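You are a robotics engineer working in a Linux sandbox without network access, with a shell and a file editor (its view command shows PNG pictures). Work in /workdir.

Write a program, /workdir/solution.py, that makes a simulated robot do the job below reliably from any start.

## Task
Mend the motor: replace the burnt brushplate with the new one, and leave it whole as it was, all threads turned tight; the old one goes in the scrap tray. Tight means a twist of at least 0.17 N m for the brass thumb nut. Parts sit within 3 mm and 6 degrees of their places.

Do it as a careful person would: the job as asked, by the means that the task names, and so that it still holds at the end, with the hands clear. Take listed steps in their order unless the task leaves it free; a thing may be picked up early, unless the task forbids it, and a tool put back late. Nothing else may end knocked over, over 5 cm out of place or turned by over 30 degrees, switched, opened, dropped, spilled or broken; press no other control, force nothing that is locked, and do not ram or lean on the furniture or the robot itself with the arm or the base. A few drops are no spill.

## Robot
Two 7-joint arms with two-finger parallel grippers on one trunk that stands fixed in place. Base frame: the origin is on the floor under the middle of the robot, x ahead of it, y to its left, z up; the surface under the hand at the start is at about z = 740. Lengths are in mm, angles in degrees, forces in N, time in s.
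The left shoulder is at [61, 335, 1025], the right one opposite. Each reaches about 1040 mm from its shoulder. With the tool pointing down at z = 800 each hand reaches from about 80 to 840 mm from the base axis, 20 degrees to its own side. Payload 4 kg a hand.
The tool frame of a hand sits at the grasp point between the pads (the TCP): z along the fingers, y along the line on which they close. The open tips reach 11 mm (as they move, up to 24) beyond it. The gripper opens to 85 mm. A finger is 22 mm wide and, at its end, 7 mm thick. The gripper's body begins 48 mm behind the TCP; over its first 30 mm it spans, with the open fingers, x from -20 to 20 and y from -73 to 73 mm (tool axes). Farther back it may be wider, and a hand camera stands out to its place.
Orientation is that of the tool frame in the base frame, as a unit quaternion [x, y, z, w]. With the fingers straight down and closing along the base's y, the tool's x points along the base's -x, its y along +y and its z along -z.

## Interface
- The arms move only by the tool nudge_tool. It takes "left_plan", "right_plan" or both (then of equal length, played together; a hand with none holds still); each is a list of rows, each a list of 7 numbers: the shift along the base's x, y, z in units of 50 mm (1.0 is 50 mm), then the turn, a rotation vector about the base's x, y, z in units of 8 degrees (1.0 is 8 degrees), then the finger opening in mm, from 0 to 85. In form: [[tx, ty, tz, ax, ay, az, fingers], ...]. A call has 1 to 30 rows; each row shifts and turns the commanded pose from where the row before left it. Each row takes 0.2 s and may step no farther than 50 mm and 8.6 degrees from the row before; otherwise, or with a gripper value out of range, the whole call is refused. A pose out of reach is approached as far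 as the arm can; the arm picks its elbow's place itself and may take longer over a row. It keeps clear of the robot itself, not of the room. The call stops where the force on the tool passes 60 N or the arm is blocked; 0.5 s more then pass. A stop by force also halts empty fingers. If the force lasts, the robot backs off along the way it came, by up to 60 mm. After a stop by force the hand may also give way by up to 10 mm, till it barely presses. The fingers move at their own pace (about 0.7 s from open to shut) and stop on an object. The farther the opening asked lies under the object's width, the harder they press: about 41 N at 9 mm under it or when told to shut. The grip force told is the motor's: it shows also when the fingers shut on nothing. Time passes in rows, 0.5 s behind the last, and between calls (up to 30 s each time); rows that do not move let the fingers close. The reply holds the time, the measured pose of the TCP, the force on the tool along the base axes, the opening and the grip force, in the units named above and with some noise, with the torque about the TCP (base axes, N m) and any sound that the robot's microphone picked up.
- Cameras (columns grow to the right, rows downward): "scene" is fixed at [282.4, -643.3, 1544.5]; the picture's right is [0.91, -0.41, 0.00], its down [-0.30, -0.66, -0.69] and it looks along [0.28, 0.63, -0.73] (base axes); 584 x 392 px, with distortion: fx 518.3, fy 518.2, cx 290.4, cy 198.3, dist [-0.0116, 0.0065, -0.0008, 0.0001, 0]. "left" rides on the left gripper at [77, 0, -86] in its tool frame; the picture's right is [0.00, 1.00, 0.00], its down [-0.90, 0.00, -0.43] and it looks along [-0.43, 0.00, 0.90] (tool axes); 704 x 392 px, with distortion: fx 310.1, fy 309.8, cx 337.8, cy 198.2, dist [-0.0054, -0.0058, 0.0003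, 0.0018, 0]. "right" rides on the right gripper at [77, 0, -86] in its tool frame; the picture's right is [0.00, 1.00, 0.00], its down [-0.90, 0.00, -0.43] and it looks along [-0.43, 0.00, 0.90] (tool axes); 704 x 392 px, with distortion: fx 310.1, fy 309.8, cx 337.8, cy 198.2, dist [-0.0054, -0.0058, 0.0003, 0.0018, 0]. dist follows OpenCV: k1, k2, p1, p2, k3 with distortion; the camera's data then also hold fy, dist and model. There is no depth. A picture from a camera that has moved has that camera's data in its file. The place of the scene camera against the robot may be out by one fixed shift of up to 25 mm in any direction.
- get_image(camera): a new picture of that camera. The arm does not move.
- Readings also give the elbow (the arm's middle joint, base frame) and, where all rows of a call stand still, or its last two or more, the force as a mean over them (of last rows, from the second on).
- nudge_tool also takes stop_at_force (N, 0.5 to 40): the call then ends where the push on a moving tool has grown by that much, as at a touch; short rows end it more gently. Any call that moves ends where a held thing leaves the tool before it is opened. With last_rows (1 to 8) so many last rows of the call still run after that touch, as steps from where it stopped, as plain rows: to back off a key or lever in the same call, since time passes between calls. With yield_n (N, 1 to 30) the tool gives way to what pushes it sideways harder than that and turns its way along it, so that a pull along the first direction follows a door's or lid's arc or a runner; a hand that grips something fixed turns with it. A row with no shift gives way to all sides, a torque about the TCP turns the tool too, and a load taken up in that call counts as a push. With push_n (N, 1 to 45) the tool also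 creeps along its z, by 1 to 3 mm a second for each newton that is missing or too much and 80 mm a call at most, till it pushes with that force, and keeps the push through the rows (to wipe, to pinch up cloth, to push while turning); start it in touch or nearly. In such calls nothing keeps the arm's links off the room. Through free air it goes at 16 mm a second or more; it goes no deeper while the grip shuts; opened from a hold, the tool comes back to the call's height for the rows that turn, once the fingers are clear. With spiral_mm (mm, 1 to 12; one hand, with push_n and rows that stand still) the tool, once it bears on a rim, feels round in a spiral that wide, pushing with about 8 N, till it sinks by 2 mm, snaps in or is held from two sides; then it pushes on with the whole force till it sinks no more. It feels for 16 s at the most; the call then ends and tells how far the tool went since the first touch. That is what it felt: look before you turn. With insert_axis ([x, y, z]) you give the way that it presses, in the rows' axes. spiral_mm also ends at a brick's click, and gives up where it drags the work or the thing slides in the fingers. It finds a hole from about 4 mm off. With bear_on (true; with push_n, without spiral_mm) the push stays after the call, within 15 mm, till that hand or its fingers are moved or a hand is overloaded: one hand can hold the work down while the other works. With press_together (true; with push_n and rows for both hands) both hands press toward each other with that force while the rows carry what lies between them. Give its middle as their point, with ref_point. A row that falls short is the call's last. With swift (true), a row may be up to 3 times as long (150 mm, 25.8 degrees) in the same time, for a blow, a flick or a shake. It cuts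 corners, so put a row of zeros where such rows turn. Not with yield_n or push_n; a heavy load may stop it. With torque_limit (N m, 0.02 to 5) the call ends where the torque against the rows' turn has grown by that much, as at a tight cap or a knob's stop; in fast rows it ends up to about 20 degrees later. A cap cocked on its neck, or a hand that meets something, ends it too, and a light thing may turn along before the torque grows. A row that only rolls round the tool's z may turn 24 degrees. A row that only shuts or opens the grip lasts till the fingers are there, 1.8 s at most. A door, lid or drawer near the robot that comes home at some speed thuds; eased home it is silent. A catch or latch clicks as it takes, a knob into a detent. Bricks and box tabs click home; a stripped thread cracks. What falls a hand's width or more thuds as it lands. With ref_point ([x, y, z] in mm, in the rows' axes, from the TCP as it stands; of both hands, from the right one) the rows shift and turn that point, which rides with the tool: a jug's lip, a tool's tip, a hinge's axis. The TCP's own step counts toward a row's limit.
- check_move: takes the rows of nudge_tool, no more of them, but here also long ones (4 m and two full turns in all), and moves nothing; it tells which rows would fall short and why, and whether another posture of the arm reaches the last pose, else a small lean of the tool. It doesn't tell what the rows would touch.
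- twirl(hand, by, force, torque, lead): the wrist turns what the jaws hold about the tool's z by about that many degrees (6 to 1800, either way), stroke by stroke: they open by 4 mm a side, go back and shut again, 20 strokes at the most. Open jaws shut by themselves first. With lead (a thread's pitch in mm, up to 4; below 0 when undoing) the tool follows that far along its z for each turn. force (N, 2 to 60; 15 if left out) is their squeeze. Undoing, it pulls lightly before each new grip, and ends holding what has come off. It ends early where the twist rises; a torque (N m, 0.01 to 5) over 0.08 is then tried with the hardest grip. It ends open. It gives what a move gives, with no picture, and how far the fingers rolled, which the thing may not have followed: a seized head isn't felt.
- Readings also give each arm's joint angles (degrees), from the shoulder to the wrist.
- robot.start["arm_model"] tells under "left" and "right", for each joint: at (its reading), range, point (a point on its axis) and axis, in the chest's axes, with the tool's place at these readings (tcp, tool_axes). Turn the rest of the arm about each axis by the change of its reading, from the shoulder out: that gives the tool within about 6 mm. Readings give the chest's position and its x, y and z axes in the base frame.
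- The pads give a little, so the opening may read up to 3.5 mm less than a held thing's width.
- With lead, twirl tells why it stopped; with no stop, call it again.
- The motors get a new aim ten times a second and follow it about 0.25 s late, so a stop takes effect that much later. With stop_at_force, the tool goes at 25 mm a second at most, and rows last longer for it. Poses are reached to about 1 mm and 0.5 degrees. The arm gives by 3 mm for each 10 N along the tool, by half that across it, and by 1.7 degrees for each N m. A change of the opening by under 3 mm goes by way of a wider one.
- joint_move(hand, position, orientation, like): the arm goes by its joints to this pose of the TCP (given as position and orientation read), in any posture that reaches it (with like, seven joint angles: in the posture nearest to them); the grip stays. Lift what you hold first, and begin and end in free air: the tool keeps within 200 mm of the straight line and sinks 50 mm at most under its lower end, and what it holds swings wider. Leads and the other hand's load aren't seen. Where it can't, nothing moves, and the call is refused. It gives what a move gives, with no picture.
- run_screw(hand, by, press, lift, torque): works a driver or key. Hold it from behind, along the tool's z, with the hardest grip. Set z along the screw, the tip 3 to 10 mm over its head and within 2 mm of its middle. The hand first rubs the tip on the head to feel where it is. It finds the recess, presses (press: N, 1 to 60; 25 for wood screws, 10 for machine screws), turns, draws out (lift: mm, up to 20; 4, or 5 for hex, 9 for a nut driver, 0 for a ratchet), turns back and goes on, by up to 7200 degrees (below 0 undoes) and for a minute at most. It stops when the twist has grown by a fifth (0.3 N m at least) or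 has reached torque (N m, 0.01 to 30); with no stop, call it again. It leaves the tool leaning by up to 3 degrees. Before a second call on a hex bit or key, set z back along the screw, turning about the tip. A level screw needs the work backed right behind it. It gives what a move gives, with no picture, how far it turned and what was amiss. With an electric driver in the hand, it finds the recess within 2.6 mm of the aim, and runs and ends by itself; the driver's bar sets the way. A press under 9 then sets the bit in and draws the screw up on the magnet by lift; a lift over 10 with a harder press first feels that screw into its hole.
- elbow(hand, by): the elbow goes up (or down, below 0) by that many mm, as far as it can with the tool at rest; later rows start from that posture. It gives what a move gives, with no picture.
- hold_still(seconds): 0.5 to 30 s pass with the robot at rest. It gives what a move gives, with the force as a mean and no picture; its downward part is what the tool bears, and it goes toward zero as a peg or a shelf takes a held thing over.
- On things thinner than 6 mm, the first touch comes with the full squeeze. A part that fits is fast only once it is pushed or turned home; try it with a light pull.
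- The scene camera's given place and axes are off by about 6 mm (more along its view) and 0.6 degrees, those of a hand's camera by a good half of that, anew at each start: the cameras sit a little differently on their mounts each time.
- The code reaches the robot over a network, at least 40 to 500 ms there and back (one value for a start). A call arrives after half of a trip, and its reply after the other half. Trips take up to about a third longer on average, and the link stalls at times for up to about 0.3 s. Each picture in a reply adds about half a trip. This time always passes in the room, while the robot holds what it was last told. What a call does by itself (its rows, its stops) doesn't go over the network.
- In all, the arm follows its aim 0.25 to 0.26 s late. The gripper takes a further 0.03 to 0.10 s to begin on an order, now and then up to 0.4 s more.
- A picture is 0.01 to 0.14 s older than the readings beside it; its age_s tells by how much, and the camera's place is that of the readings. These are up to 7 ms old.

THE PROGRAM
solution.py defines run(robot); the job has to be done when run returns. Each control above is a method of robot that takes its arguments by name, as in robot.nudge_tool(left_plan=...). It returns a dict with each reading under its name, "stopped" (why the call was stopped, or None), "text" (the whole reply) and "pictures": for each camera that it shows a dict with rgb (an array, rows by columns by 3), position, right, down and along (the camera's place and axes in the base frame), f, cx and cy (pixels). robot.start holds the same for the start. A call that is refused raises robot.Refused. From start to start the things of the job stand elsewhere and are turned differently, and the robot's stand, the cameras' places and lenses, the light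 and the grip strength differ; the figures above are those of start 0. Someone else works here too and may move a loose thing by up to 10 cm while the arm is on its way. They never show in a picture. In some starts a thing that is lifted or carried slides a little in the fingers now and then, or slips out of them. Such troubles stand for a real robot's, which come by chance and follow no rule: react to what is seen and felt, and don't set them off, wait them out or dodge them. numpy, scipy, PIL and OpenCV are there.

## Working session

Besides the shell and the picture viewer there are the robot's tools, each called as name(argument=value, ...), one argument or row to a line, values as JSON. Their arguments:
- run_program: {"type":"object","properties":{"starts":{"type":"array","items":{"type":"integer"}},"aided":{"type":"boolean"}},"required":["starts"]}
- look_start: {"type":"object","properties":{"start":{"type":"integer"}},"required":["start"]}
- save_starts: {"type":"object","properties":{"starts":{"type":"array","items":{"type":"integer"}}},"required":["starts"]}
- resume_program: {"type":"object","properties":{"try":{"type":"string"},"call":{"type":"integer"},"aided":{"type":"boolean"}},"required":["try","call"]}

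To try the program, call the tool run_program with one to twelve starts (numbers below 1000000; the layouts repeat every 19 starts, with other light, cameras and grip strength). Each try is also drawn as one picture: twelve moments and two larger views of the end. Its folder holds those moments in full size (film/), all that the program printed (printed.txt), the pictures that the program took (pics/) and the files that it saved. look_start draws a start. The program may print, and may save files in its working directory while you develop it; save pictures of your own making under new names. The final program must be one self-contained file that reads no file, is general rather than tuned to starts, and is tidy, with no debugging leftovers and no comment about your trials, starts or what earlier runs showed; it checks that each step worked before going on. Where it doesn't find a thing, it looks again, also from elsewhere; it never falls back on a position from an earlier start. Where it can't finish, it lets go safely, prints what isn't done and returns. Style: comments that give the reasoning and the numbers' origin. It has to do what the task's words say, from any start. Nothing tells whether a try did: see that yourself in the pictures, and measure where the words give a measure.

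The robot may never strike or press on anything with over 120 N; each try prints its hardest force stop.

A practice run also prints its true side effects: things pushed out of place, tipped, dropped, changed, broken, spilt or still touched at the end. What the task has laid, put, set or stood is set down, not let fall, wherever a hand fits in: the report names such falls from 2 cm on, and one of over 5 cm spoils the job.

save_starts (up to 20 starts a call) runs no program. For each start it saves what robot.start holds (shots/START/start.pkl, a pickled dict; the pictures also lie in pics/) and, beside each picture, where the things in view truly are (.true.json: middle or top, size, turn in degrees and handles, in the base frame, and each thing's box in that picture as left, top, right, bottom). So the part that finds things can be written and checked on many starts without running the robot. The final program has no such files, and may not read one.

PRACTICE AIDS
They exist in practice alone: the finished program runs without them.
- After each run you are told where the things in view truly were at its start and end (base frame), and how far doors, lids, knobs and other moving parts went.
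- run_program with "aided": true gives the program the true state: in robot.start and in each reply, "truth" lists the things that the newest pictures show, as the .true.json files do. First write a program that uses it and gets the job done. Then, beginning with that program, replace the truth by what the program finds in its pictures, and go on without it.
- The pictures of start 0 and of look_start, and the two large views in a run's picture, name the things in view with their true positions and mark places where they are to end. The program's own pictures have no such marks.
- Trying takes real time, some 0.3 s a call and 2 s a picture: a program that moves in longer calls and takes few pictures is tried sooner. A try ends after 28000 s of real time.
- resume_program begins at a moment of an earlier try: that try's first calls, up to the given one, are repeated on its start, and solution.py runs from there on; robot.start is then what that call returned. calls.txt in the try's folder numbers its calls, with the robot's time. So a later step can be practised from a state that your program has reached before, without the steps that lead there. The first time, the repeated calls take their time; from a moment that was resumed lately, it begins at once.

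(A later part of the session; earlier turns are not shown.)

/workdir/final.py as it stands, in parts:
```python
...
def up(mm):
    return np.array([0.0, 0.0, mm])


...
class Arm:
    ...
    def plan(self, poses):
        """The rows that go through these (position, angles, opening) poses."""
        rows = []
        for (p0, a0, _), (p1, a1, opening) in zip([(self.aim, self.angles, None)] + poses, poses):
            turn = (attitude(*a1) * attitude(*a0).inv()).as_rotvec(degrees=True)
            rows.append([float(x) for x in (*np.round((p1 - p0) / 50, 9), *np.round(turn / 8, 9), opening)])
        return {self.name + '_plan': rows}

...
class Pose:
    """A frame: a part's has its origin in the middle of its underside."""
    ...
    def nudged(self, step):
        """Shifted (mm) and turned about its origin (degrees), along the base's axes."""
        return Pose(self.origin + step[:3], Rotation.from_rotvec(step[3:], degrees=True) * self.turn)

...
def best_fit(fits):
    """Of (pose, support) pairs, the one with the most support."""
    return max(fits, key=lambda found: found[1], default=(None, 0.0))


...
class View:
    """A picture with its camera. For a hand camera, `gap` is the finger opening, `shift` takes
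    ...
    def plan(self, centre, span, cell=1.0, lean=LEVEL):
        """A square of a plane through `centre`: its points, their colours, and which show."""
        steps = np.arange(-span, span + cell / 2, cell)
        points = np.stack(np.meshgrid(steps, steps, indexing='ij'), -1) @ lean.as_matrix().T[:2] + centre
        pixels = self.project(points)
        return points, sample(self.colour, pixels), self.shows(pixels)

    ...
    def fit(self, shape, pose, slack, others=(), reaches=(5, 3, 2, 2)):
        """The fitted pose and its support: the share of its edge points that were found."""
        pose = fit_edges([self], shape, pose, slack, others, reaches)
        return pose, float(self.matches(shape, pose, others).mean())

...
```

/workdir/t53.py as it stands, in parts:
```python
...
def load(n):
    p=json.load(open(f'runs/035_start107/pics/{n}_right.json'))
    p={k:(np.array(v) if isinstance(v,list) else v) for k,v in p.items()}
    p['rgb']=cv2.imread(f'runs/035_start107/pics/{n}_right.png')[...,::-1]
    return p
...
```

View /workdir/v/e226.png

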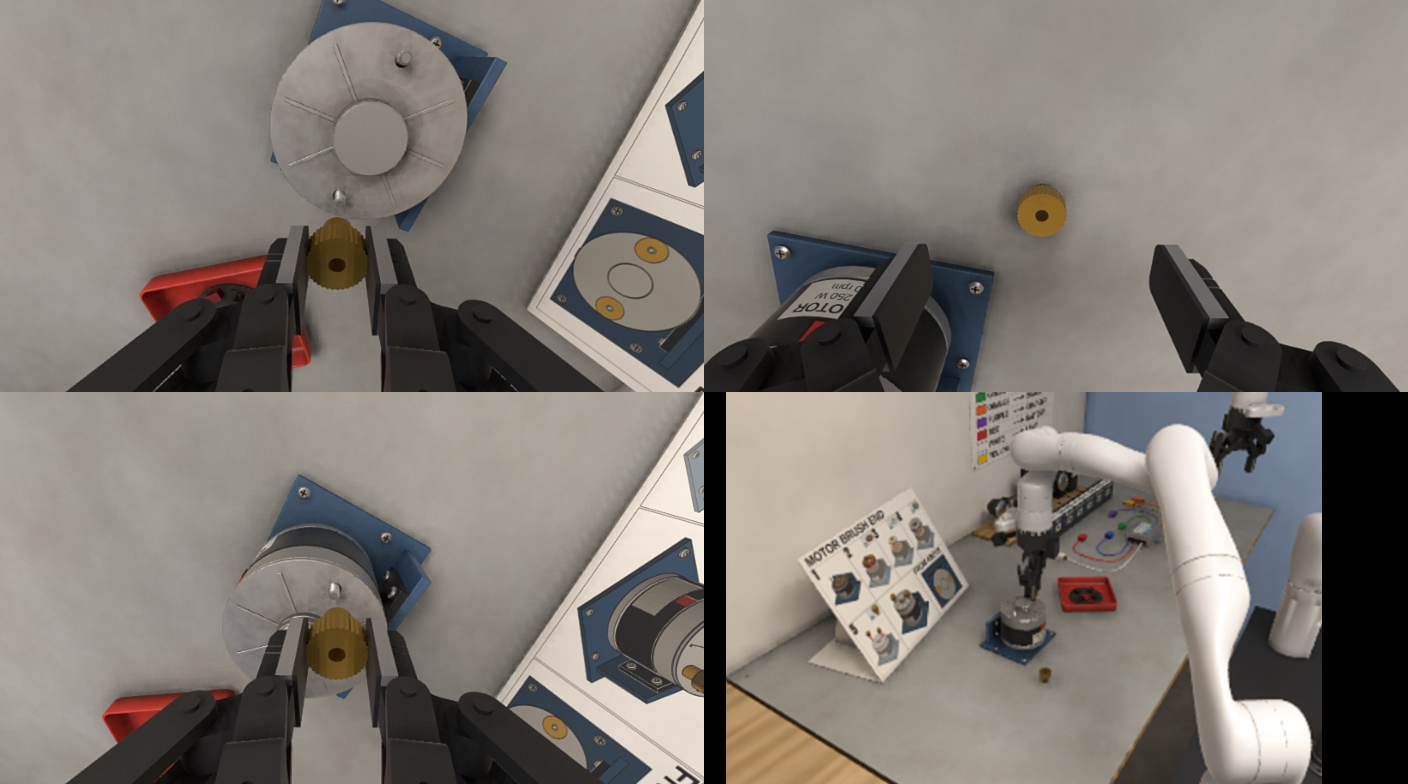

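```bash
cd /workdir && python3 -c "
from PIL import Image
m=Image.new('RGB',(1440,720))
for i,n in enumerate(('09_787s','10_877s')):
    f=Image.open(f'runs/052_start226/film/{n}.png').crop((250,140,390,280)).resize((720,720),Image.LANCZOS); m.paste(f,(720*i,0))
m.save('v/e226b.png')"; cat runs/052_start226/printed.txt
```

```text
fit the insulating disc: the insulating disc is not seen where it should be
```

View /workdir/v/e226b.png

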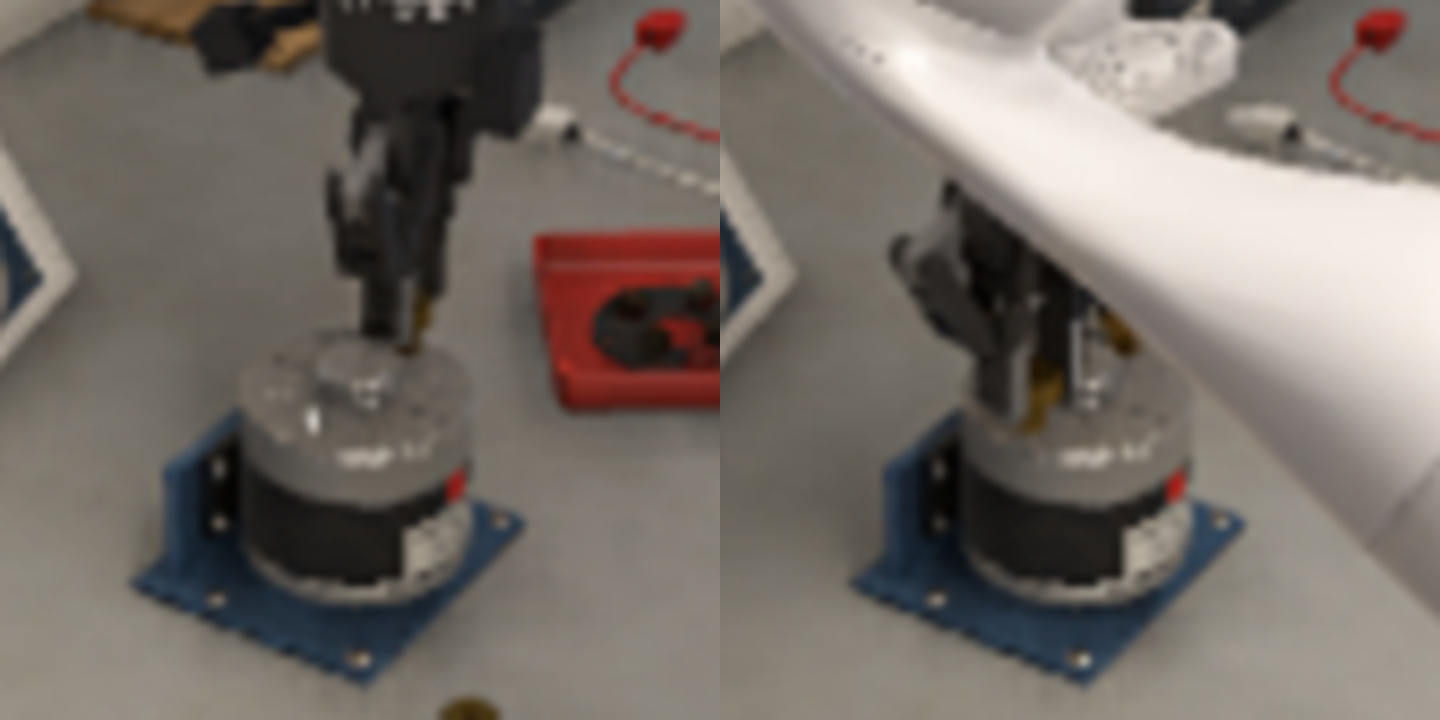

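```bash
cd /workdir && python3 -c "
from PIL import Image
m=Image.new('RGB',(1280,1200))
for i,n in enumerate((227,234)):
    m.paste(Image.open(f'runs/052_start{n}/film.png').crop((0,0,1280,600)),(0,600*i))
m.save('v/e227.png')"
```

```text
(no output)
```

View /workdir/v/e227.png

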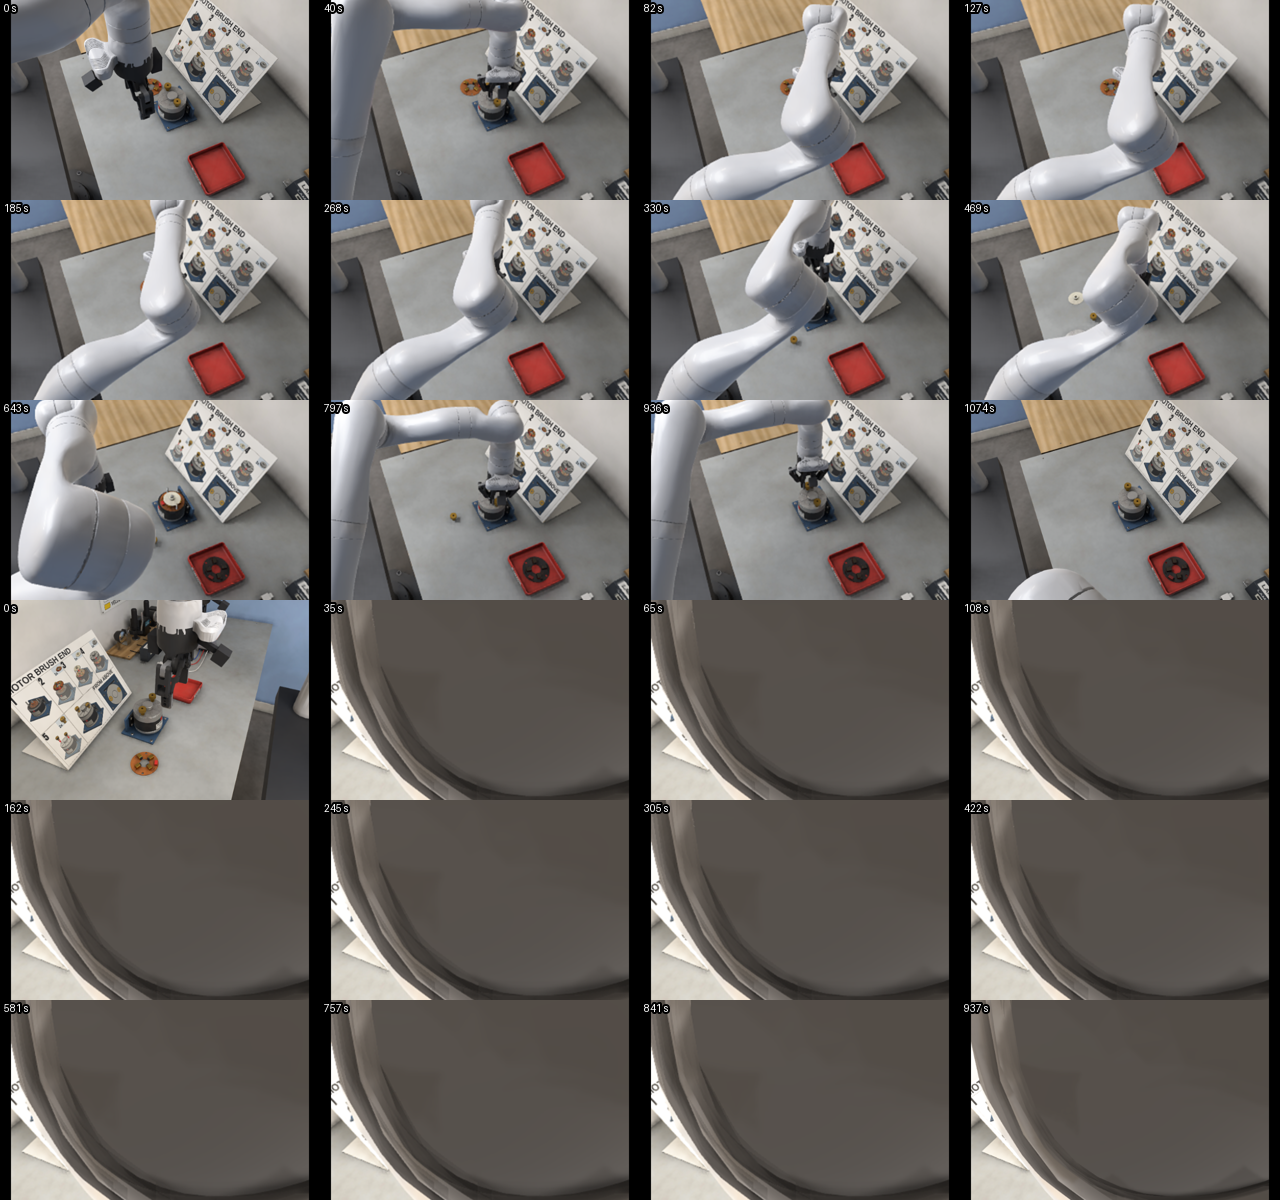

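```bash
cd /workdir && ls runs/052_start234/pics | head -8; python3 - <<'E'
import json,glob,pickle,numpy as np
for f in sorted(glob.glob('runs/052_start234/pics/*scene.json'))[:1]:
    print(f, json.load(open(f)))
P=[]
for d in sorted(glob.glob('runs/0[45]*_start*')):
    f=sorted(glob.glob(d+'/pics/*scene.json'))
    if f:
        j=json.load(open(f[0])); P.append(j.get('position'))
P=np.array(P,float); print(len(P)); 
if len(P):
    Q=P.copy(); Q[:,1]=abs(Q[:,1]); print(np.percentile(Q,[0,10,50,90,100],axis=0).round())
E
ls runs/052_start234/pics/*.png | tail -22 | xargs -n1 basename | tr '\n' ' '
```

```text
000_left.json
000_left.png
000_right.json
000_right.png
000_scene.json
000_scene.png
004_left.json
004_left.png
runs/052_start234/pics/000_scene.json {'position': [287.6, 563.3, 1405.9], 'right': [-0.9148, -0.4039, 0.0], 'down': [-0.2607, 0.5905, -0.7638], 'along': [0.3085, -0.6987, -0.6455], 'f': 481.3, 'cx': 290.4, 'cy': 198.3, 'fy': 481.2, 'dist': [-0.0116, 0.0065, -0.0008, 0.0001, 0], 'model': 'radial', 'age_s': 0.018}
132
[[ -89.    2. 1062.]
 [  63.  399. 1374.]
 [ 347.  582. 1522.]
 [ 512.  844. 1708.]
 [ 626.  980. 1856.]]
193_right.png 201_right.png 204_right.png 216_right.png 225_right.png 229_right.png 243_right.png 246_right.png 248_right.png 250_right.png 254_right.png 265_right.png 274_right.png 278_right.png 291_right.png 295_right.png 306_right.png 315_right.png 319_right.png 330_right.png 389_right.png 401_right.png 
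```

```bash
cd /workdir && python3 - <<'E'
import json,glob,numpy as np
R={}
for d in sorted(glob.glob('runs/0*_start*')):
    f=sorted(glob.glob(d+'/pics/*scene.json'))
    if f: R[int(d.split('start')[1].split('_')[0])]=(np.array(json.load(open(f[0]))['position']),d)
print(len(R))
def seg(p,a,b):
    t=np.clip((p-a)@(b-a)/((b-a)@(b-a)),0,1); return np.linalg.norm(p-a-t*(b-a))
out=[]
for s,(p,d) in R.items():
    q=p*[1,np.sign(p[1]),1]
    hand=seg(q,np.array([300,500,1070.]),np.array([300,500,1380.]))
    fore=seg(q,np.array([-10,330,1440.]),np.array([300,500,1380.]))
    out.append((min(hand,fore),hand,fore,s,p,d))
for o in sorted(out,key=lambda o:o[0])[:14]: print(round(o[1]),round(o[2]),o[3],o[4],o[5])
E
```

```text
144
117 40 124 [ 224.3 -417.2 1414.8] runs/043_start124
46 46 178 [ 325.8  538.1 1379.6] runs/046_start178
63 63 122 [ 348.8  507.5 1419.7] runs/040_start122
70 70 234 [ 287.6  563.3 1405.9] runs/052_start234
383 74 128 [ -20.9  338.5 1512.7] runs/041_start128
75 75 160 [ 336.5  484.4 1443.6] runs/044_start160
92 97 161 [ 353.3  575.2 1350. ] runs/044_start161
364 99 223 [  12.8  340.8 1536.5] runs/052_start223
344 101 131 [  65.7  268.4 1479.6] runs/041_start131
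101 101 214 [ 345.6  528.8 1465.5] runs/051_start214
104 107 135 [ 352.  -590.3 1355.3] runs/041_start135
368 108 186 [ -21.9 -397.2 1524.6] runs/046_start186
110 110 215 [ 312.   500.4 1489.8] runs/051_start215
111 111 229 [ 350.1  521.1 1476.4] runs/052_start229
```

```bash
cd /workdir && python3 -c "
from PIL import Image
ims=[Image.open(f'runs/052_start234/pics/{n}_right.png') for n in (216,265,274,315)]
W,H=ims[0].size
m=Image.new('RGB',(2*W,2*H))
for i,im in enumerate(ims): m.paste(im,((i%2)*W,(i//2)*H))
m.resize((1056,588)).save('v/e234.png')"; sed -n 1,80p src/dev.py
```

```text
# ======================= practice harness (not part of the final program)
import pickle, sys, functools, traceback
np.set_printoptions(suppress=True, precision=1, linewidth=200)
LOG = open('log.txt', 'w', buffering=1)
DEV = dict(job=None, n=0, calls=0, t=0, truth=None, depth=0, last=None)
def log(*a): print(f"[{DEV['calls']:3} {DEV['t']:6.1f}]", ' ' * DEV['depth'], *a, file=LOG)
KEY = {'nut': 13, 'cover': 19.5, 'disc': 5, 'new': 7.5, 'burnt': 7.5}
def truth_of(part, pose):
    key = [k for k in KEY if k in part.name][0]
    c = [t for t in DEV['truth'] or [] if key in t['name'] and 'centre' in t]
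    if not c or pose is None: return f'{part.name}: est {None if pose is None else pose.origin} {pose and round(pose.yaw, 1)} {pose and round(pose.tilt, 1)} truth {[(t["centre"], t["yaw"], t["tilt"]) for t in c]}'
    mid = pose(up(KEY[key])); t = min(c, key=lambda t: np.linalg.norm(mid - t['centre']))
    return f"{part.name}: err {mid - t['centre']} yaw {0 if key in ('nut',) else wrap(pose.yaw - t['yaw'] - 90):.1f} tilt {pose.tilt:.1f} | true {t['centre']} {t['yaw']} {t['tilt']}"
class Spy:
    def __init__(s, robot): s.r = robot; s.start = robot.start; s.Refused = robot.Refused; s.state = robot.start
    def __getattr__(s, name):
        def call(**k):
            DEV['calls'] += 1
            o = getattr(s.r, name)(**k)
            job = DEV['job']
            if name == 'get_image':
                arm = [a for a in job.arms if a.name == k['camera']]
                DEV['truth'] = o.get('truth'); DEV['n'] += 1
                p = dict(o['pictures'][k['camera']]); p['png'] = cv2.imencode('.png', p.pop('rgb'))[1]
                fr = [f.name for f in traceback.extract_stack() if f.name not in ('look', 'call', 'wrapped', '<lambda>', '<genexpr>')]
                pickle.dump(dict(pictures={k['camera']: p}, truth=o.get('truth'), state={a: b for a, b in arm[0].reply.items() if a not in ('pictures', 'truth', 'arm_model')},
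                                 fix=arm[0].mount_fix, shift=arm[0].position - tool_by_camera(p).origin if len(arm[0].shifts) < 8 else arm[0].shift_of(p), table=job.table, motor=job.motor and (job.motor.origin, job.motor.yaw),
                                 tray=job.tray and (job.tray.origin, job.tray.yaw),
                                 parts=[(q.name, q.pose and (q.pose.origin, q.pose.turn.as_quat()), q.held and (q.held.origin, q.held.turn.as_quat())) for q in job.parts]),
                            open(f"p{DEV['calls']:03}_{fr[-1]}.pkl", 'wb'))
                log('picture', fr[-1])
            elif name != 'check_move':
                DEV['t'] = o['time']; h = 'left' if 'left_plan' in k or k.get('hand') == 'left' else 'right'
                arm = job.arms[h == 'right']
                if name == 'joint_move': log(o['text'].replace(chr(10), ' | ')[:600])
                goal = arm.aim + 50 * np.array(k[h + '_plan'])[:, :3].sum(0) if h + '_plan' in k else arm.aim
                e = angles_of(Rotation.from_quat(o[h + '_orientation']))
                extra = [l for l in o['text'].split('\n') if not l.startswith(('left_', 'right_', 'chest', 'time', 'left joints', 'right joints'))]
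                log(name[:5], h[0], len(k.get(h + '_plan', [])), {a: b for a, b in k.items() if 'plan' not in a} or '', np.array(o[h + '_position']), 'd', np.array(o[h + '_position']) - goal, e, 'F', o[h + '_wrist_force'], 'T', o[h + '_ft_torque'], 'gap', o[h + '_finger_gap'], o[h + '_grip_force'], 'J7', np.round(o[h + '_joint angles'][3:]), *[x.split('; the comm')[0] for x in extra])
            return o
        return call
def trace(name, after=None):
    f = getattr(Job, name)
    @functools.wraps(f)
    def wrapped(self, *a, **k):
        part = [x for x in a if isinstance(x, Part)]
        log('>', name, *[x.name for x in part]); DEV['depth'] += 1
        try:
            r = f(self, *a, **k)
        except Exception as t:
            if DEV['last'] is not t: log('TROUBLE', t if isinstance(t, Trouble) else traceback.format_exc())
            DEV['last'] = t
            raise
        finally:
            DEV['depth'] -= 1
        if after: log('<', name, after(self, a, part[0] if part else None, r))
        return r
    setattr(Job, name, wrapped)
for n in 'grip lift take set_down thread undo screw_on run_down tighten free_hand let_go release scrap install remove note_way_round find_missing'.split(): trace(n)
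trace('survey', lambda j, a, p, r: f'merit {r[1]:.2f} ' + truth_of(p, r[0]))
for n in ('take_aslant','draw_out','stand_up','rescue','turn_over'):
    if hasattr(Job, n): trace(n)
trace('find_motor', lambda j, a, p, r: (j.motor.origin, j.motor.yaw))
trace('measure_motor', lambda j, a, p, r: (np.round(j.motor.origin, 2).tolist(), round(j.motor.yaw, 2), np.round(j.worker.mount_fix, 2).tolist(), j.worker.name))
trace('calibrate_on', lambda j, a, p, r: (np.round(a[0].mount_fix, 2).tolist(), truth_of(p, p.pose)))
trace('list_parts', lambda j, a, p, r: (j.new.pose.origin, j.new.lost, j.tray and j.tray.origin))
for n in ('confirm', 'hunt'): trace(n, lambda j, a, p, r: truth_of(p, p.pose))
trace('measure_hold', lambda j, a, p, r: f"held {p.held.origin} {angles_of(p.held.turn)} " + truth_of(p, a[0].carried(p)))
trace('feel_height', lambda j, a, p, r: round(r - a[1][2], 2))
trace('lean_over', lambda j, a, p, r: (a[0].name, a[1:], r))
trace('check_tray', lambda j, a, p, r: (j.tray.origin, [t.get('top') for t in DEV['truth'] or [] if 'tray' in t['name']]))
def audit(job):
    """With the aid: how much farther each nut turns under the hardest twist."""
    def yaw(nut):
        job.worker.look()
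        t = min((t for t in DEV['truth'] if 'nut' in t['name']), key=lambda t: flat_distance(t['centre'], nut.home.origin))
        return t['yaw']
    for nut in job.nuts:
```

View /workdir/v/e234.png

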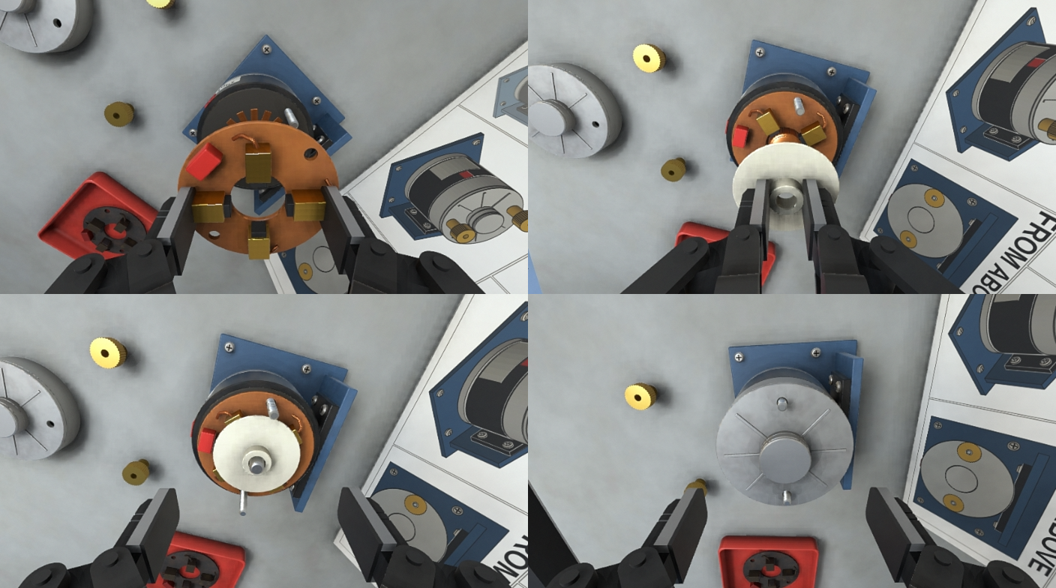

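run_program(
  starts=[235,236,237,238,239,240,241,242,243,244,245,246],
)

```text
start 235: the program ran to its end; ended at 960 s after 417 calls; force stops 0; side effects: none; picture: runs/053_start235/film.png
truly, at the start (base frame, mm): new brushplate middle [683.0, 158.0, 747.0], turned -41.0 degrees; motor end cover middle [585.0, -50.0, 831.0], turned -90.0 degrees; brass thumb nut middle [585.0, -12.0, 850.0], turned -90.0 degrees; brass thumb nut middle [585.0, -88.0, 850.0], turned -90.0 degrees; scrap tray top [517.0, -299.0, 744.0], turned -91.0 degrees; scrap tray middle [517.0, -299.0, 752.0], turned -91.0 degrees
truly, at the end (base frame, mm): new brushplate middle [586.0, -50.0, 822.0], turned -90.0 degrees; insulating disc middle [585.0, -49.0, 835.0], turned -91.0 degrees; motor end cover middle [586.0, -50.0, 831.0], turned -90.0 degrees; brass thumb nut middle [585.0, -12.0, 850.0], turned -87.0 degrees; brass thumb nut middle [585.0, -88.0, 850.0], turned -88.0 degrees; burnt brushplate middle [520.0, -300.0, 751.0], turned -60.0 degrees; scrap tray top [517.0, -299.0, 744.0], turned -91.0 degrees; white loom lead middle [574.0, -526.0, 744.0]; scrap tray middle [517.0, -299.0, 752.0], turned -91.0 degrees
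fit the new brushplate: left arm stopped in row 6 (left hand): the held thing left the tool

start 236: the program ran to its end; ended at 847 s after 361 calls; force stops 0; side effects: none; picture: runs/053_start236/film.png
truly, at the start (base frame, mm): new brushplate middle [537.0, 55.0, 747.0], turned 58.0 degrees; motor end cover middle [685.0, -50.0, 831.0], turned -90.0 degrees; brass thumb nut middle [685.0, -12.0, 850.0], turned -90.0 degrees; brass thumb nut middle [685.0, -88.0, 850.0], turned -90.0 degrees; scrap tray top [664.0, -315.0, 744.0], turned -106.0 degrees; scrap tray middle [664.0, -315.0, 752.0], turned -106.0 degrees
truly, at the end (base frame, mm): new brushplate middle [685.0, -49.0, 822.0], turned -91.0 degrees; motor end cover middle [685.0, -50.0, 831.0], turned -91.0 degrees; brass thumb nut middle [685.0, -12.0, 850.0], turned -90.0 degrees; brass thumb nut middle [685.0, -88.0, 850.0], turned -98.0 degrees; burnt brushplate middle [665.0, -318.0, 751.0], turned -60.0 degrees; scrap tray top [664.0, -315.0, 744.0], turned -106.0 degrees

start 237: the program ran to its end; ended at 943 s after 433 calls; force stops 0; side effects: none; picture: runs/053_start237/film.png
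truly, at the start (base frame, mm): new brushplate middle [692.0, 136.0, 747.0], turned 91.0 degrees; motor end cover middle [635.0, 0.0, 831.0], turned -90.0 degrees; brass thumb nut middle [635.0, 38.0, 850.0], turned -90.0 degrees; brass thumb nut middle [635.0, -38.0, 850.0], turned -90.0 degrees; scrap tray top [638.0, -198.0, 744.0], turned -104.0 degrees; scrap tray middle [638.0, -198.0, 752.0], turned -104.0 degrees; white loom lead middle [624.0, -476.0, 744.0]; white loom plug middle [769.0, -410.0, 748.0], turned -90.0 degrees; red loom lead middle [670.0, -511.0, 744.0]
truly, at the end (base frame, mm): new brushplate middle [636.0, -1.0, 822.0], turned -90.0 degrees; insulating disc middle [634.0, 0.0, 835.0], turned -91.0 degrees; motor end cover middle [635.0, 0.0, 831.0], turned -91.0 degrees; brass thumb nut middle [635.0, 38.0, 850.0], turned -80.0 degrees; brass thumb nut middle [635.0, -38.0, 850.0], turned -88.0 degrees; burnt brushplate middle [639.0, -201.0, 751.0], turned -45.0 degrees; scrap tray top [638.0, -198.0, 744.0], turned -104.0 degrees
screw on the left nut: the left nut is not seen where it should be

start 238: the program ran to its end; ended at 1227 s after 566 calls; force stops 0; side effects: none; picture: runs/053_start238/film.png
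truly, at the start (base frame, mm): new brushplate middle [616.0, 258.0, 747.0], turned 59.0 degrees; motor end cover middle [535.0, 100.0, 831.0], turned -90.0 degrees; brass thumb nut middle [535.0, 138.0, 850.0], turned -90.0 degrees; brass thumb nut middle [535.0, 62.0, 850.0], turned -90.0 degrees; scrap tray top [589.0, -69.0, 744.0], turned -86.0 degrees; scrap tray middle [589.0, -69.0, 752.0], turned -86.0 degrees
truly, at the end (base frame, mm): motor end cover middle [535.0, 100.0, 831.0], turned 90.0 degrees; brass thumb nut middle [535.0, 138.0, 850.0], turned -52.0 degrees; brass thumb nut middle [535.0, 62.0, 850.0], turned 67.0 degrees; burnt brushplate middle [592.0, -70.0, 751.0], turned -135.0 degrees; white loom lead middle [523.0, -376.0, 744.0]; blue loom lead middle [564.0, -454.0, 744.0]; red loom lead middle [570.0, -412.0, 744.0]; blue loom plug middle [604.0, -532.0, 748.0], turned 180.0 degrees
take off the right nut: the right nut has slipped out of the fingers
take off the left nut: left arm stopped in row 2 (left hand): the held thing left the tool
take off the cover: left arm stopped in row 12 (left hand): the held thing left the tool
take off the cover: right arm stopped in row 10 (right hand): the held thing left the tool

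start 239: the program ran to its end; ended at 1003 s after 431 calls; force stops 0; side effects: none; picture: runs/053_start239/film.png
truly, at the start (base frame, mm): new brushplate middle [509.0, 250.0, 747.0], turned 97.0 degrees; motor end cover middle [535.0, 0.0, 831.0], turned -90.0 degrees; brass thumb nut middle [535.0, 38.0, 850.0], turned -90.0 degrees; brass thumb nut middle [535.0, -38.0, 850.0], turned -90.0 degrees; scrap tray top [617.0, -192.0, 744.0], turned -83.0 degrees; scrap tray middle [617.0, -192.0, 752.0], turned -83.0 degrees
truly, at the end (base frame, mm): new brushplate middle [534.0, 0.0, 822.0], turned -90.0 degrees; motor end cover middle [536.0, 0.0, 831.0], turned -90.0 degrees; brass thumb nut middle [535.0, 38.0, 850.0], turned -80.0 degrees; brass thumb nut middle [535.0, -38.0, 850.0], turned -84.0 degrees; burnt brushplate middle [621.0, -193.0, 751.0], turned -45.0 degrees; scrap tray top [617.0, -192.0, 744.0], turned -83.0 degrees; white loom lead middle [524.0, -476.0, 744.0]; blue loom lead middle [565.0, -554.0, 744.0]; red loom lead middle [570.0, -511.0, 744.0]
fit the new brushplate: right arm stopped in row 6 (right hand): the held thing left the tool

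start 240: the program ran to its end; ended at 884 s after 361 calls; force stops 0; side effects: none; picture: runs/053_start240/film.png
truly, at the start (base frame, mm): new brushplate middle [541.0, 184.0, 747.0], turned -58.0 degrees; motor end cover middle [585.0, -50.0, 831.0], turned -90.0 degrees; brass thumb nut middle [585.0, -12.0, 850.0], turned -90.0 degrees; brass thumb nut middle [585.0, -88.0, 850.0], turned -90.0 degrees; scrap tray top [499.0, -209.0, 744.0], turned -98.0 degrees; scrap tray middle [499.0, -209.0, 752.0], turned -98.0 degrees
truly, at the end (base frame, mm): new brushplate middle [586.0, -49.0, 822.0], turned -90.0 degrees; motor end cover middle [585.0, -50.0, 831.0], turned -91.0 degrees; brass thumb nut middle [585.0, -12.0, 850.0], turned -89.0 degrees; brass thumb nut middle [585.0, -88.0, 850.0], turned -94.0 degrees; burnt brushplate middle [500.0, -210.0, 751.0], turned -45.0 degrees; scrap tray top [499.0, -209.0, 744.0], turned -98.0 degrees; white loom lead middle [574.0, -526.0, 744.0]

start 241: the program ran to its end; ended at 857 s after 356 calls; force stops 0; side effects: none; picture: runs/053_start241/film.png
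truly, at the start (base frame, mm): new brushplate middle [425.0, 51.0, 747.0], turned -16.0 degrees; motor end cover middle [585.0, 0.0, 831.0], turned -90.0 degrees; brass thumb nut middle [585.0, 38.0, 850.0], turned -90.0 degrees; brass thumb nut middle [585.0, -38.0, 850.0], turned -90.0 degrees; scrap tray top [635.0, -210.0, 744.0], turned -67.0 degrees; scrap tray middle [635.0, -210.0, 752.0], turned -67.0 degrees; motor leaflet middle [845.0, 126.0, 873.0], turned -77.0 degrees
truly, at the end (base frame, mm): new brushplate middle [585.0, 0.0, 822.0], turned -91.0 degrees; motor end cover middle [585.0, 1.0, 831.0], turned -91.0 degrees; brass thumb nut middle [585.0, 38.0, 850.0], turned -85.0 degrees; brass thumb nut middle [585.0, -38.0, 850.0], turned -91.0 degrees; burnt brushplate middle [637.0, -210.0, 751.0], turned -45.0 degrees; scrap tray top [635.0, -210.0, 744.0], turned -67.0 degrees; white loom lead middle [574.0, -476.0, 744.0]

start 242: the program ran to its end; ended at 892 s after 380 calls; force stops 0; side effects: none; picture: runs/053_start242/film.png
truly, at the start (base frame, mm): new brushplate middle [441.0, 113.0, 747.0], turned 163.0 degrees; motor end cover middle [535.0, -50.0, 831.0], turned -90.0 degrees; brass thumb nut middle [535.0, -12.0, 850.0], turned -90.0 degrees; brass thumb nut middle [535.0, -88.0, 850.0], turned -90.0 degrees; scrap tray top [608.0, -300.0, 744.0], turned -86.0 degrees; motor leaflet middle [757.0, 49.0, 873.0], turned -89.0 degrees
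truly, at the end (base frame, mm): new brushplate middle [534.0, -49.0, 822.0], turned -90.0 degrees; motor end cover middle [535.0, -50.0, 831.0], turned -90.0 degrees; brass thumb nut middle [535.0, -12.0, 850.0], turned -83.0 degrees; brass thumb nut middle [535.0, -88.0, 850.0], turned -95.0 degrees; burnt brushplate middle [611.0, -301.0, 751.0], turned -60.0 degrees; scrap tray top [608.0, -300.0, 744.0], turned -86.0 degrees; white loom lead middle [523.0, -526.0, 744.0]; red loom lead middle [570.0, -562.0, 744.0]; blue loom lead middle [564.0, -604.0, 744.0]

start 243: the program ran to its end; ended at 844 s after 366 calls; force stops 0; side effects: none; picture: runs/053_start243/film.png
truly, at the start (base frame, mm): new brushplate middle [425.0, 198.0, 747.0], turned 116.0 degrees; motor end cover middle [535.0, 50.0, 831.0], turned -90.0 degrees; brass thumb nut middle [535.0, 88.0, 850.0], turned -90.0 degrees; brass thumb nut middle [535.0, 12.0, 850.0], turned -90.0 degrees; scrap tray top [683.0, -179.0, 744.0], turned -84.0 degrees; scrap tray middle [683.0, -179.0, 752.0], turned -84.0 degrees; motor leaflet middle [745.0, 138.0, 873.0], turned -94.0 degrees; white loom plug middle [669.0, -360.0, 748.0], turned -90.0 degrees; white loom lead middle [524.0, -426.0, 744.0]; red loom lead middle [570.0, -461.0, 744.0]
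truly, at the end (base frame, mm): new brushplate middle [535.0, 50.0, 822.0], turned -91.0 degrees; motor end cover middle [536.0, 50.0, 831.0], turned -90.0 degrees; brass thumb nut middle [535.0, 88.0, 850.0], turned -78.0 degrees; brass thumb nut middle [535.0, 12.0, 850.0], turned -82.0 degrees; burnt brushplate middle [686.0, -178.0, 751.0], turned -45.0 degrees; scrap tray top [683.0, -179.0, 744.0], turned -84.0 degrees; white loom lead middle [524.0, -426.0, 744.0]; blue loom lead middle [565.0, -504.0, 744.0]; red loom lead middle [570.0, -461.0, 744.0]

start 244: the program ran to its end; ended at 886 s after 366 calls; force stops 0; side effects: none; picture: runs/053_start244/film.png
truly, at the start (base frame, mm): new brushplate middle [541.0, 167.0, 747.0], turned -116.0 degrees; motor end cover middle [685.0, -50.0, 831.0], turned -90.0 degrees; brass thumb nut middle [685.0, -12.0, 850.0], turned -90.0 degrees; brass thumb nut middle [685.0, -88.0, 850.0], turned -90.0 degrees; scrap tray top [658.0, -314.0, 744.0], turned -108.0 degrees
truly, at the end (base frame, mm): new brushplate middle [685.0, -49.0, 822.0], turned -90.0 degrees; motor end cover middle [685.0, -49.0, 831.0], turned -91.0 degrees; brass thumb nut middle [685.0, -12.0, 850.0], turned -93.0 degrees; brass thumb nut middle [685.0, -88.0, 850.0], turned -97.0 degrees; burnt brushplate middle [659.0, -316.0, 751.0], turned -60.0 degrees; scrap tray top [658.0, -314.0, 744.0], turned -108.0 degrees
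fit the insulating disc: the insulating disc is not seen where it should be

start 245: the program ran to its end; ended at 918 s after 430 calls; force stops 0; side effects: none; picture: runs/053_start245/film.png
truly, at the start (base frame, mm): new brushplate middle [658.0, 203.0, 747.0], turned -120.0 degrees; motor end cover middle [585.0, 0.0, 831.0], turned -90.0 degrees; brass thumb nut middle [585.0, 38.0, 850.0], turned -90.0 degrees; brass thumb nut middle [585.0, -38.0, 850.0], turned -90.0 degrees; scrap tray top [551.0, -255.0, 744.0], turned -55.0 degrees; scrap tray middle [551.0, -255.0, 752.0], turned -55.0 degrees; white loom lead middle [574.0, -476.0, 744.0]; white loom plug middle [719.0, -410.0, 748.0], turned -90.0 degrees; red loom lead middle [620.0, -511.0, 744.0]; blue loom lead middle [615.0, -554.0, 744.0]
truly, at the end (base frame, mm): new brushplate middle [585.0, 1.0, 822.0], turned -90.0 degrees; insulating disc middle [586.0, 1.0, 835.0], turned -90.0 degrees; motor end cover middle [585.0, 0.0, 831.0], turned -90.0 degrees; brass thumb nut middle [585.0, 38.0, 850.0], turned -109.0 degrees; brass thumb nut middle [585.0, -38.0, 850.0], turned -89.0 degrees; burnt brushplate middle [551.0, -257.0, 751.0], turned -45.0 degrees; scrap tray top [551.0, -255.0, 744.0], turned -55.0 degrees; white loom lead middle [574.0, -476.0, 744.0]
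take off the left nut: right arm stopped in row 2 (right hand): the held thing left the tool

start 246: the program ran to its end; ended at 825 s after 368 calls; force stops 0; side effects: none; picture: runs/053_start246/film.png
truly, at the start (base frame, mm): new brushplate middle [563.0, 96.0, 747.0], turned 73.0 degrees; motor end cover middle [585.0, -50.0, 831.0], turned -90.0 degrees; brass thumb nut middle [585.0, -12.0, 850.0], turned -90.0 degrees; brass thumb nut middle [585.0, -88.0, 850.0], turned -90.0 degrees; scrap tray top [620.0, -313.0, 744.0], turned -91.0 degrees; scrap tray middle [620.0, -313.0, 752.0], turned -91.0 degrees; white loom lead middle [574.0, -526.0, 744.0]; white loom plug middle [719.0, -460.0, 748.0], turned -90.0 degrees; red loom lead middle [620.0, -561.0, 744.0]
truly, at the end (base frame, mm): new brushplate middle [585.0, -51.0, 822.0], turned -91.0 degrees; motor end cover middle [586.0, -50.0, 831.0], turned -90.0 degrees; brass thumb nut middle [585.0, -12.0, 850.0], turned -84.0 degrees; brass thumb nut middle [585.0, -88.0, 850.0], turned -88.0 degrees; burnt brushplate middle [622.0, -315.0, 751.0], turned -60.0 degrees; scrap tray top [620.0, -313.0, 744.0], turned -91.0 degrees; white loom lead middle [574.0, -526.0, 744.0]
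```

```bash
cd /workdir && cat > t69.py <<'E'
import json,glob,sys,numpy as np,cv2
from PIL import Image
import final as F
def views(run):
    for f in sorted(glob.glob(f'runs/{run}/pics/*.json')):
        if 'scene' in f: continue
        j=json.load(open(f))
        j={k:(np.array(v,float) if isinstance(v,list) else v) for k,v in j.items()}
        j['rgb']=np.array(Image.open(f[:-5]+'.png').convert('RGB'))
        yield f.split('/')[-1][:-5],F.View(j)
if __name__=='__main__':
    run=sys.argv[1]; x,y=map(float,sys.argv[2:4])
    home=F.Pose([x,y,812]); tiles=[]
    for n,v in views(run):
        if np.linalg.norm(v.eye-home.origin)>260: continue
        pose,s=F.best_fit(v.fit(F.COVER,home.nudged([a,b,0,0,0,0]),[4,4,4,0,0,1],reaches=(7,5,3,2,2)) for a,b in ((0,0),(5,0),(-5,0),(0,5),(0,-5)))
        if s>0.55:
            print(n,round(s,2))
            _,c,_=v.plan(pose(F.up(24.7)),55,0.35)
            g=c.mean(-1); r=g/cv2.GaussianBlur(g,(0,0),25)
            t=np.clip(128+(r-1)*500,0,255).astype(np.uint8)
            t=cv2.cvtColor(t,cv2.COLOR_GRAY2RGB); cv2.putText(t,n,(2,14),0,0.5,(255,0,0)); tiles.append(t)
    tiles=tiles[:6]+tiles[-2:]
    while len(tiles)%4: tiles.append(tiles[0]*0)
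    Image.fromarray(np.vstack([np.hstack(tiles[i:i+4]) for i in range(0,len(tiles),4)])).save('v/cov.png')
E
python3 t69.py 053_start238 535 100
```

```text
006_left 0.65
008_left 0.72
011_left 0.66
013_left 0.61
016_left 0.66
229_left 0.65
233_left 0.77
483_left 0.81
500_left 0.74
505_left 0.67/workdir/t69.py:20: RuntimeWarning: invalid value encountered in divide
  g=c.mean(-1); r=g/cv2.GaussianBlur(g,(0,0),25)
/workdir/t69.py:21: RuntimeWarning: invalid value encountered in cast
  t=np.clip(128+(r-1)*500,0,255).astype(np.uint8)
```

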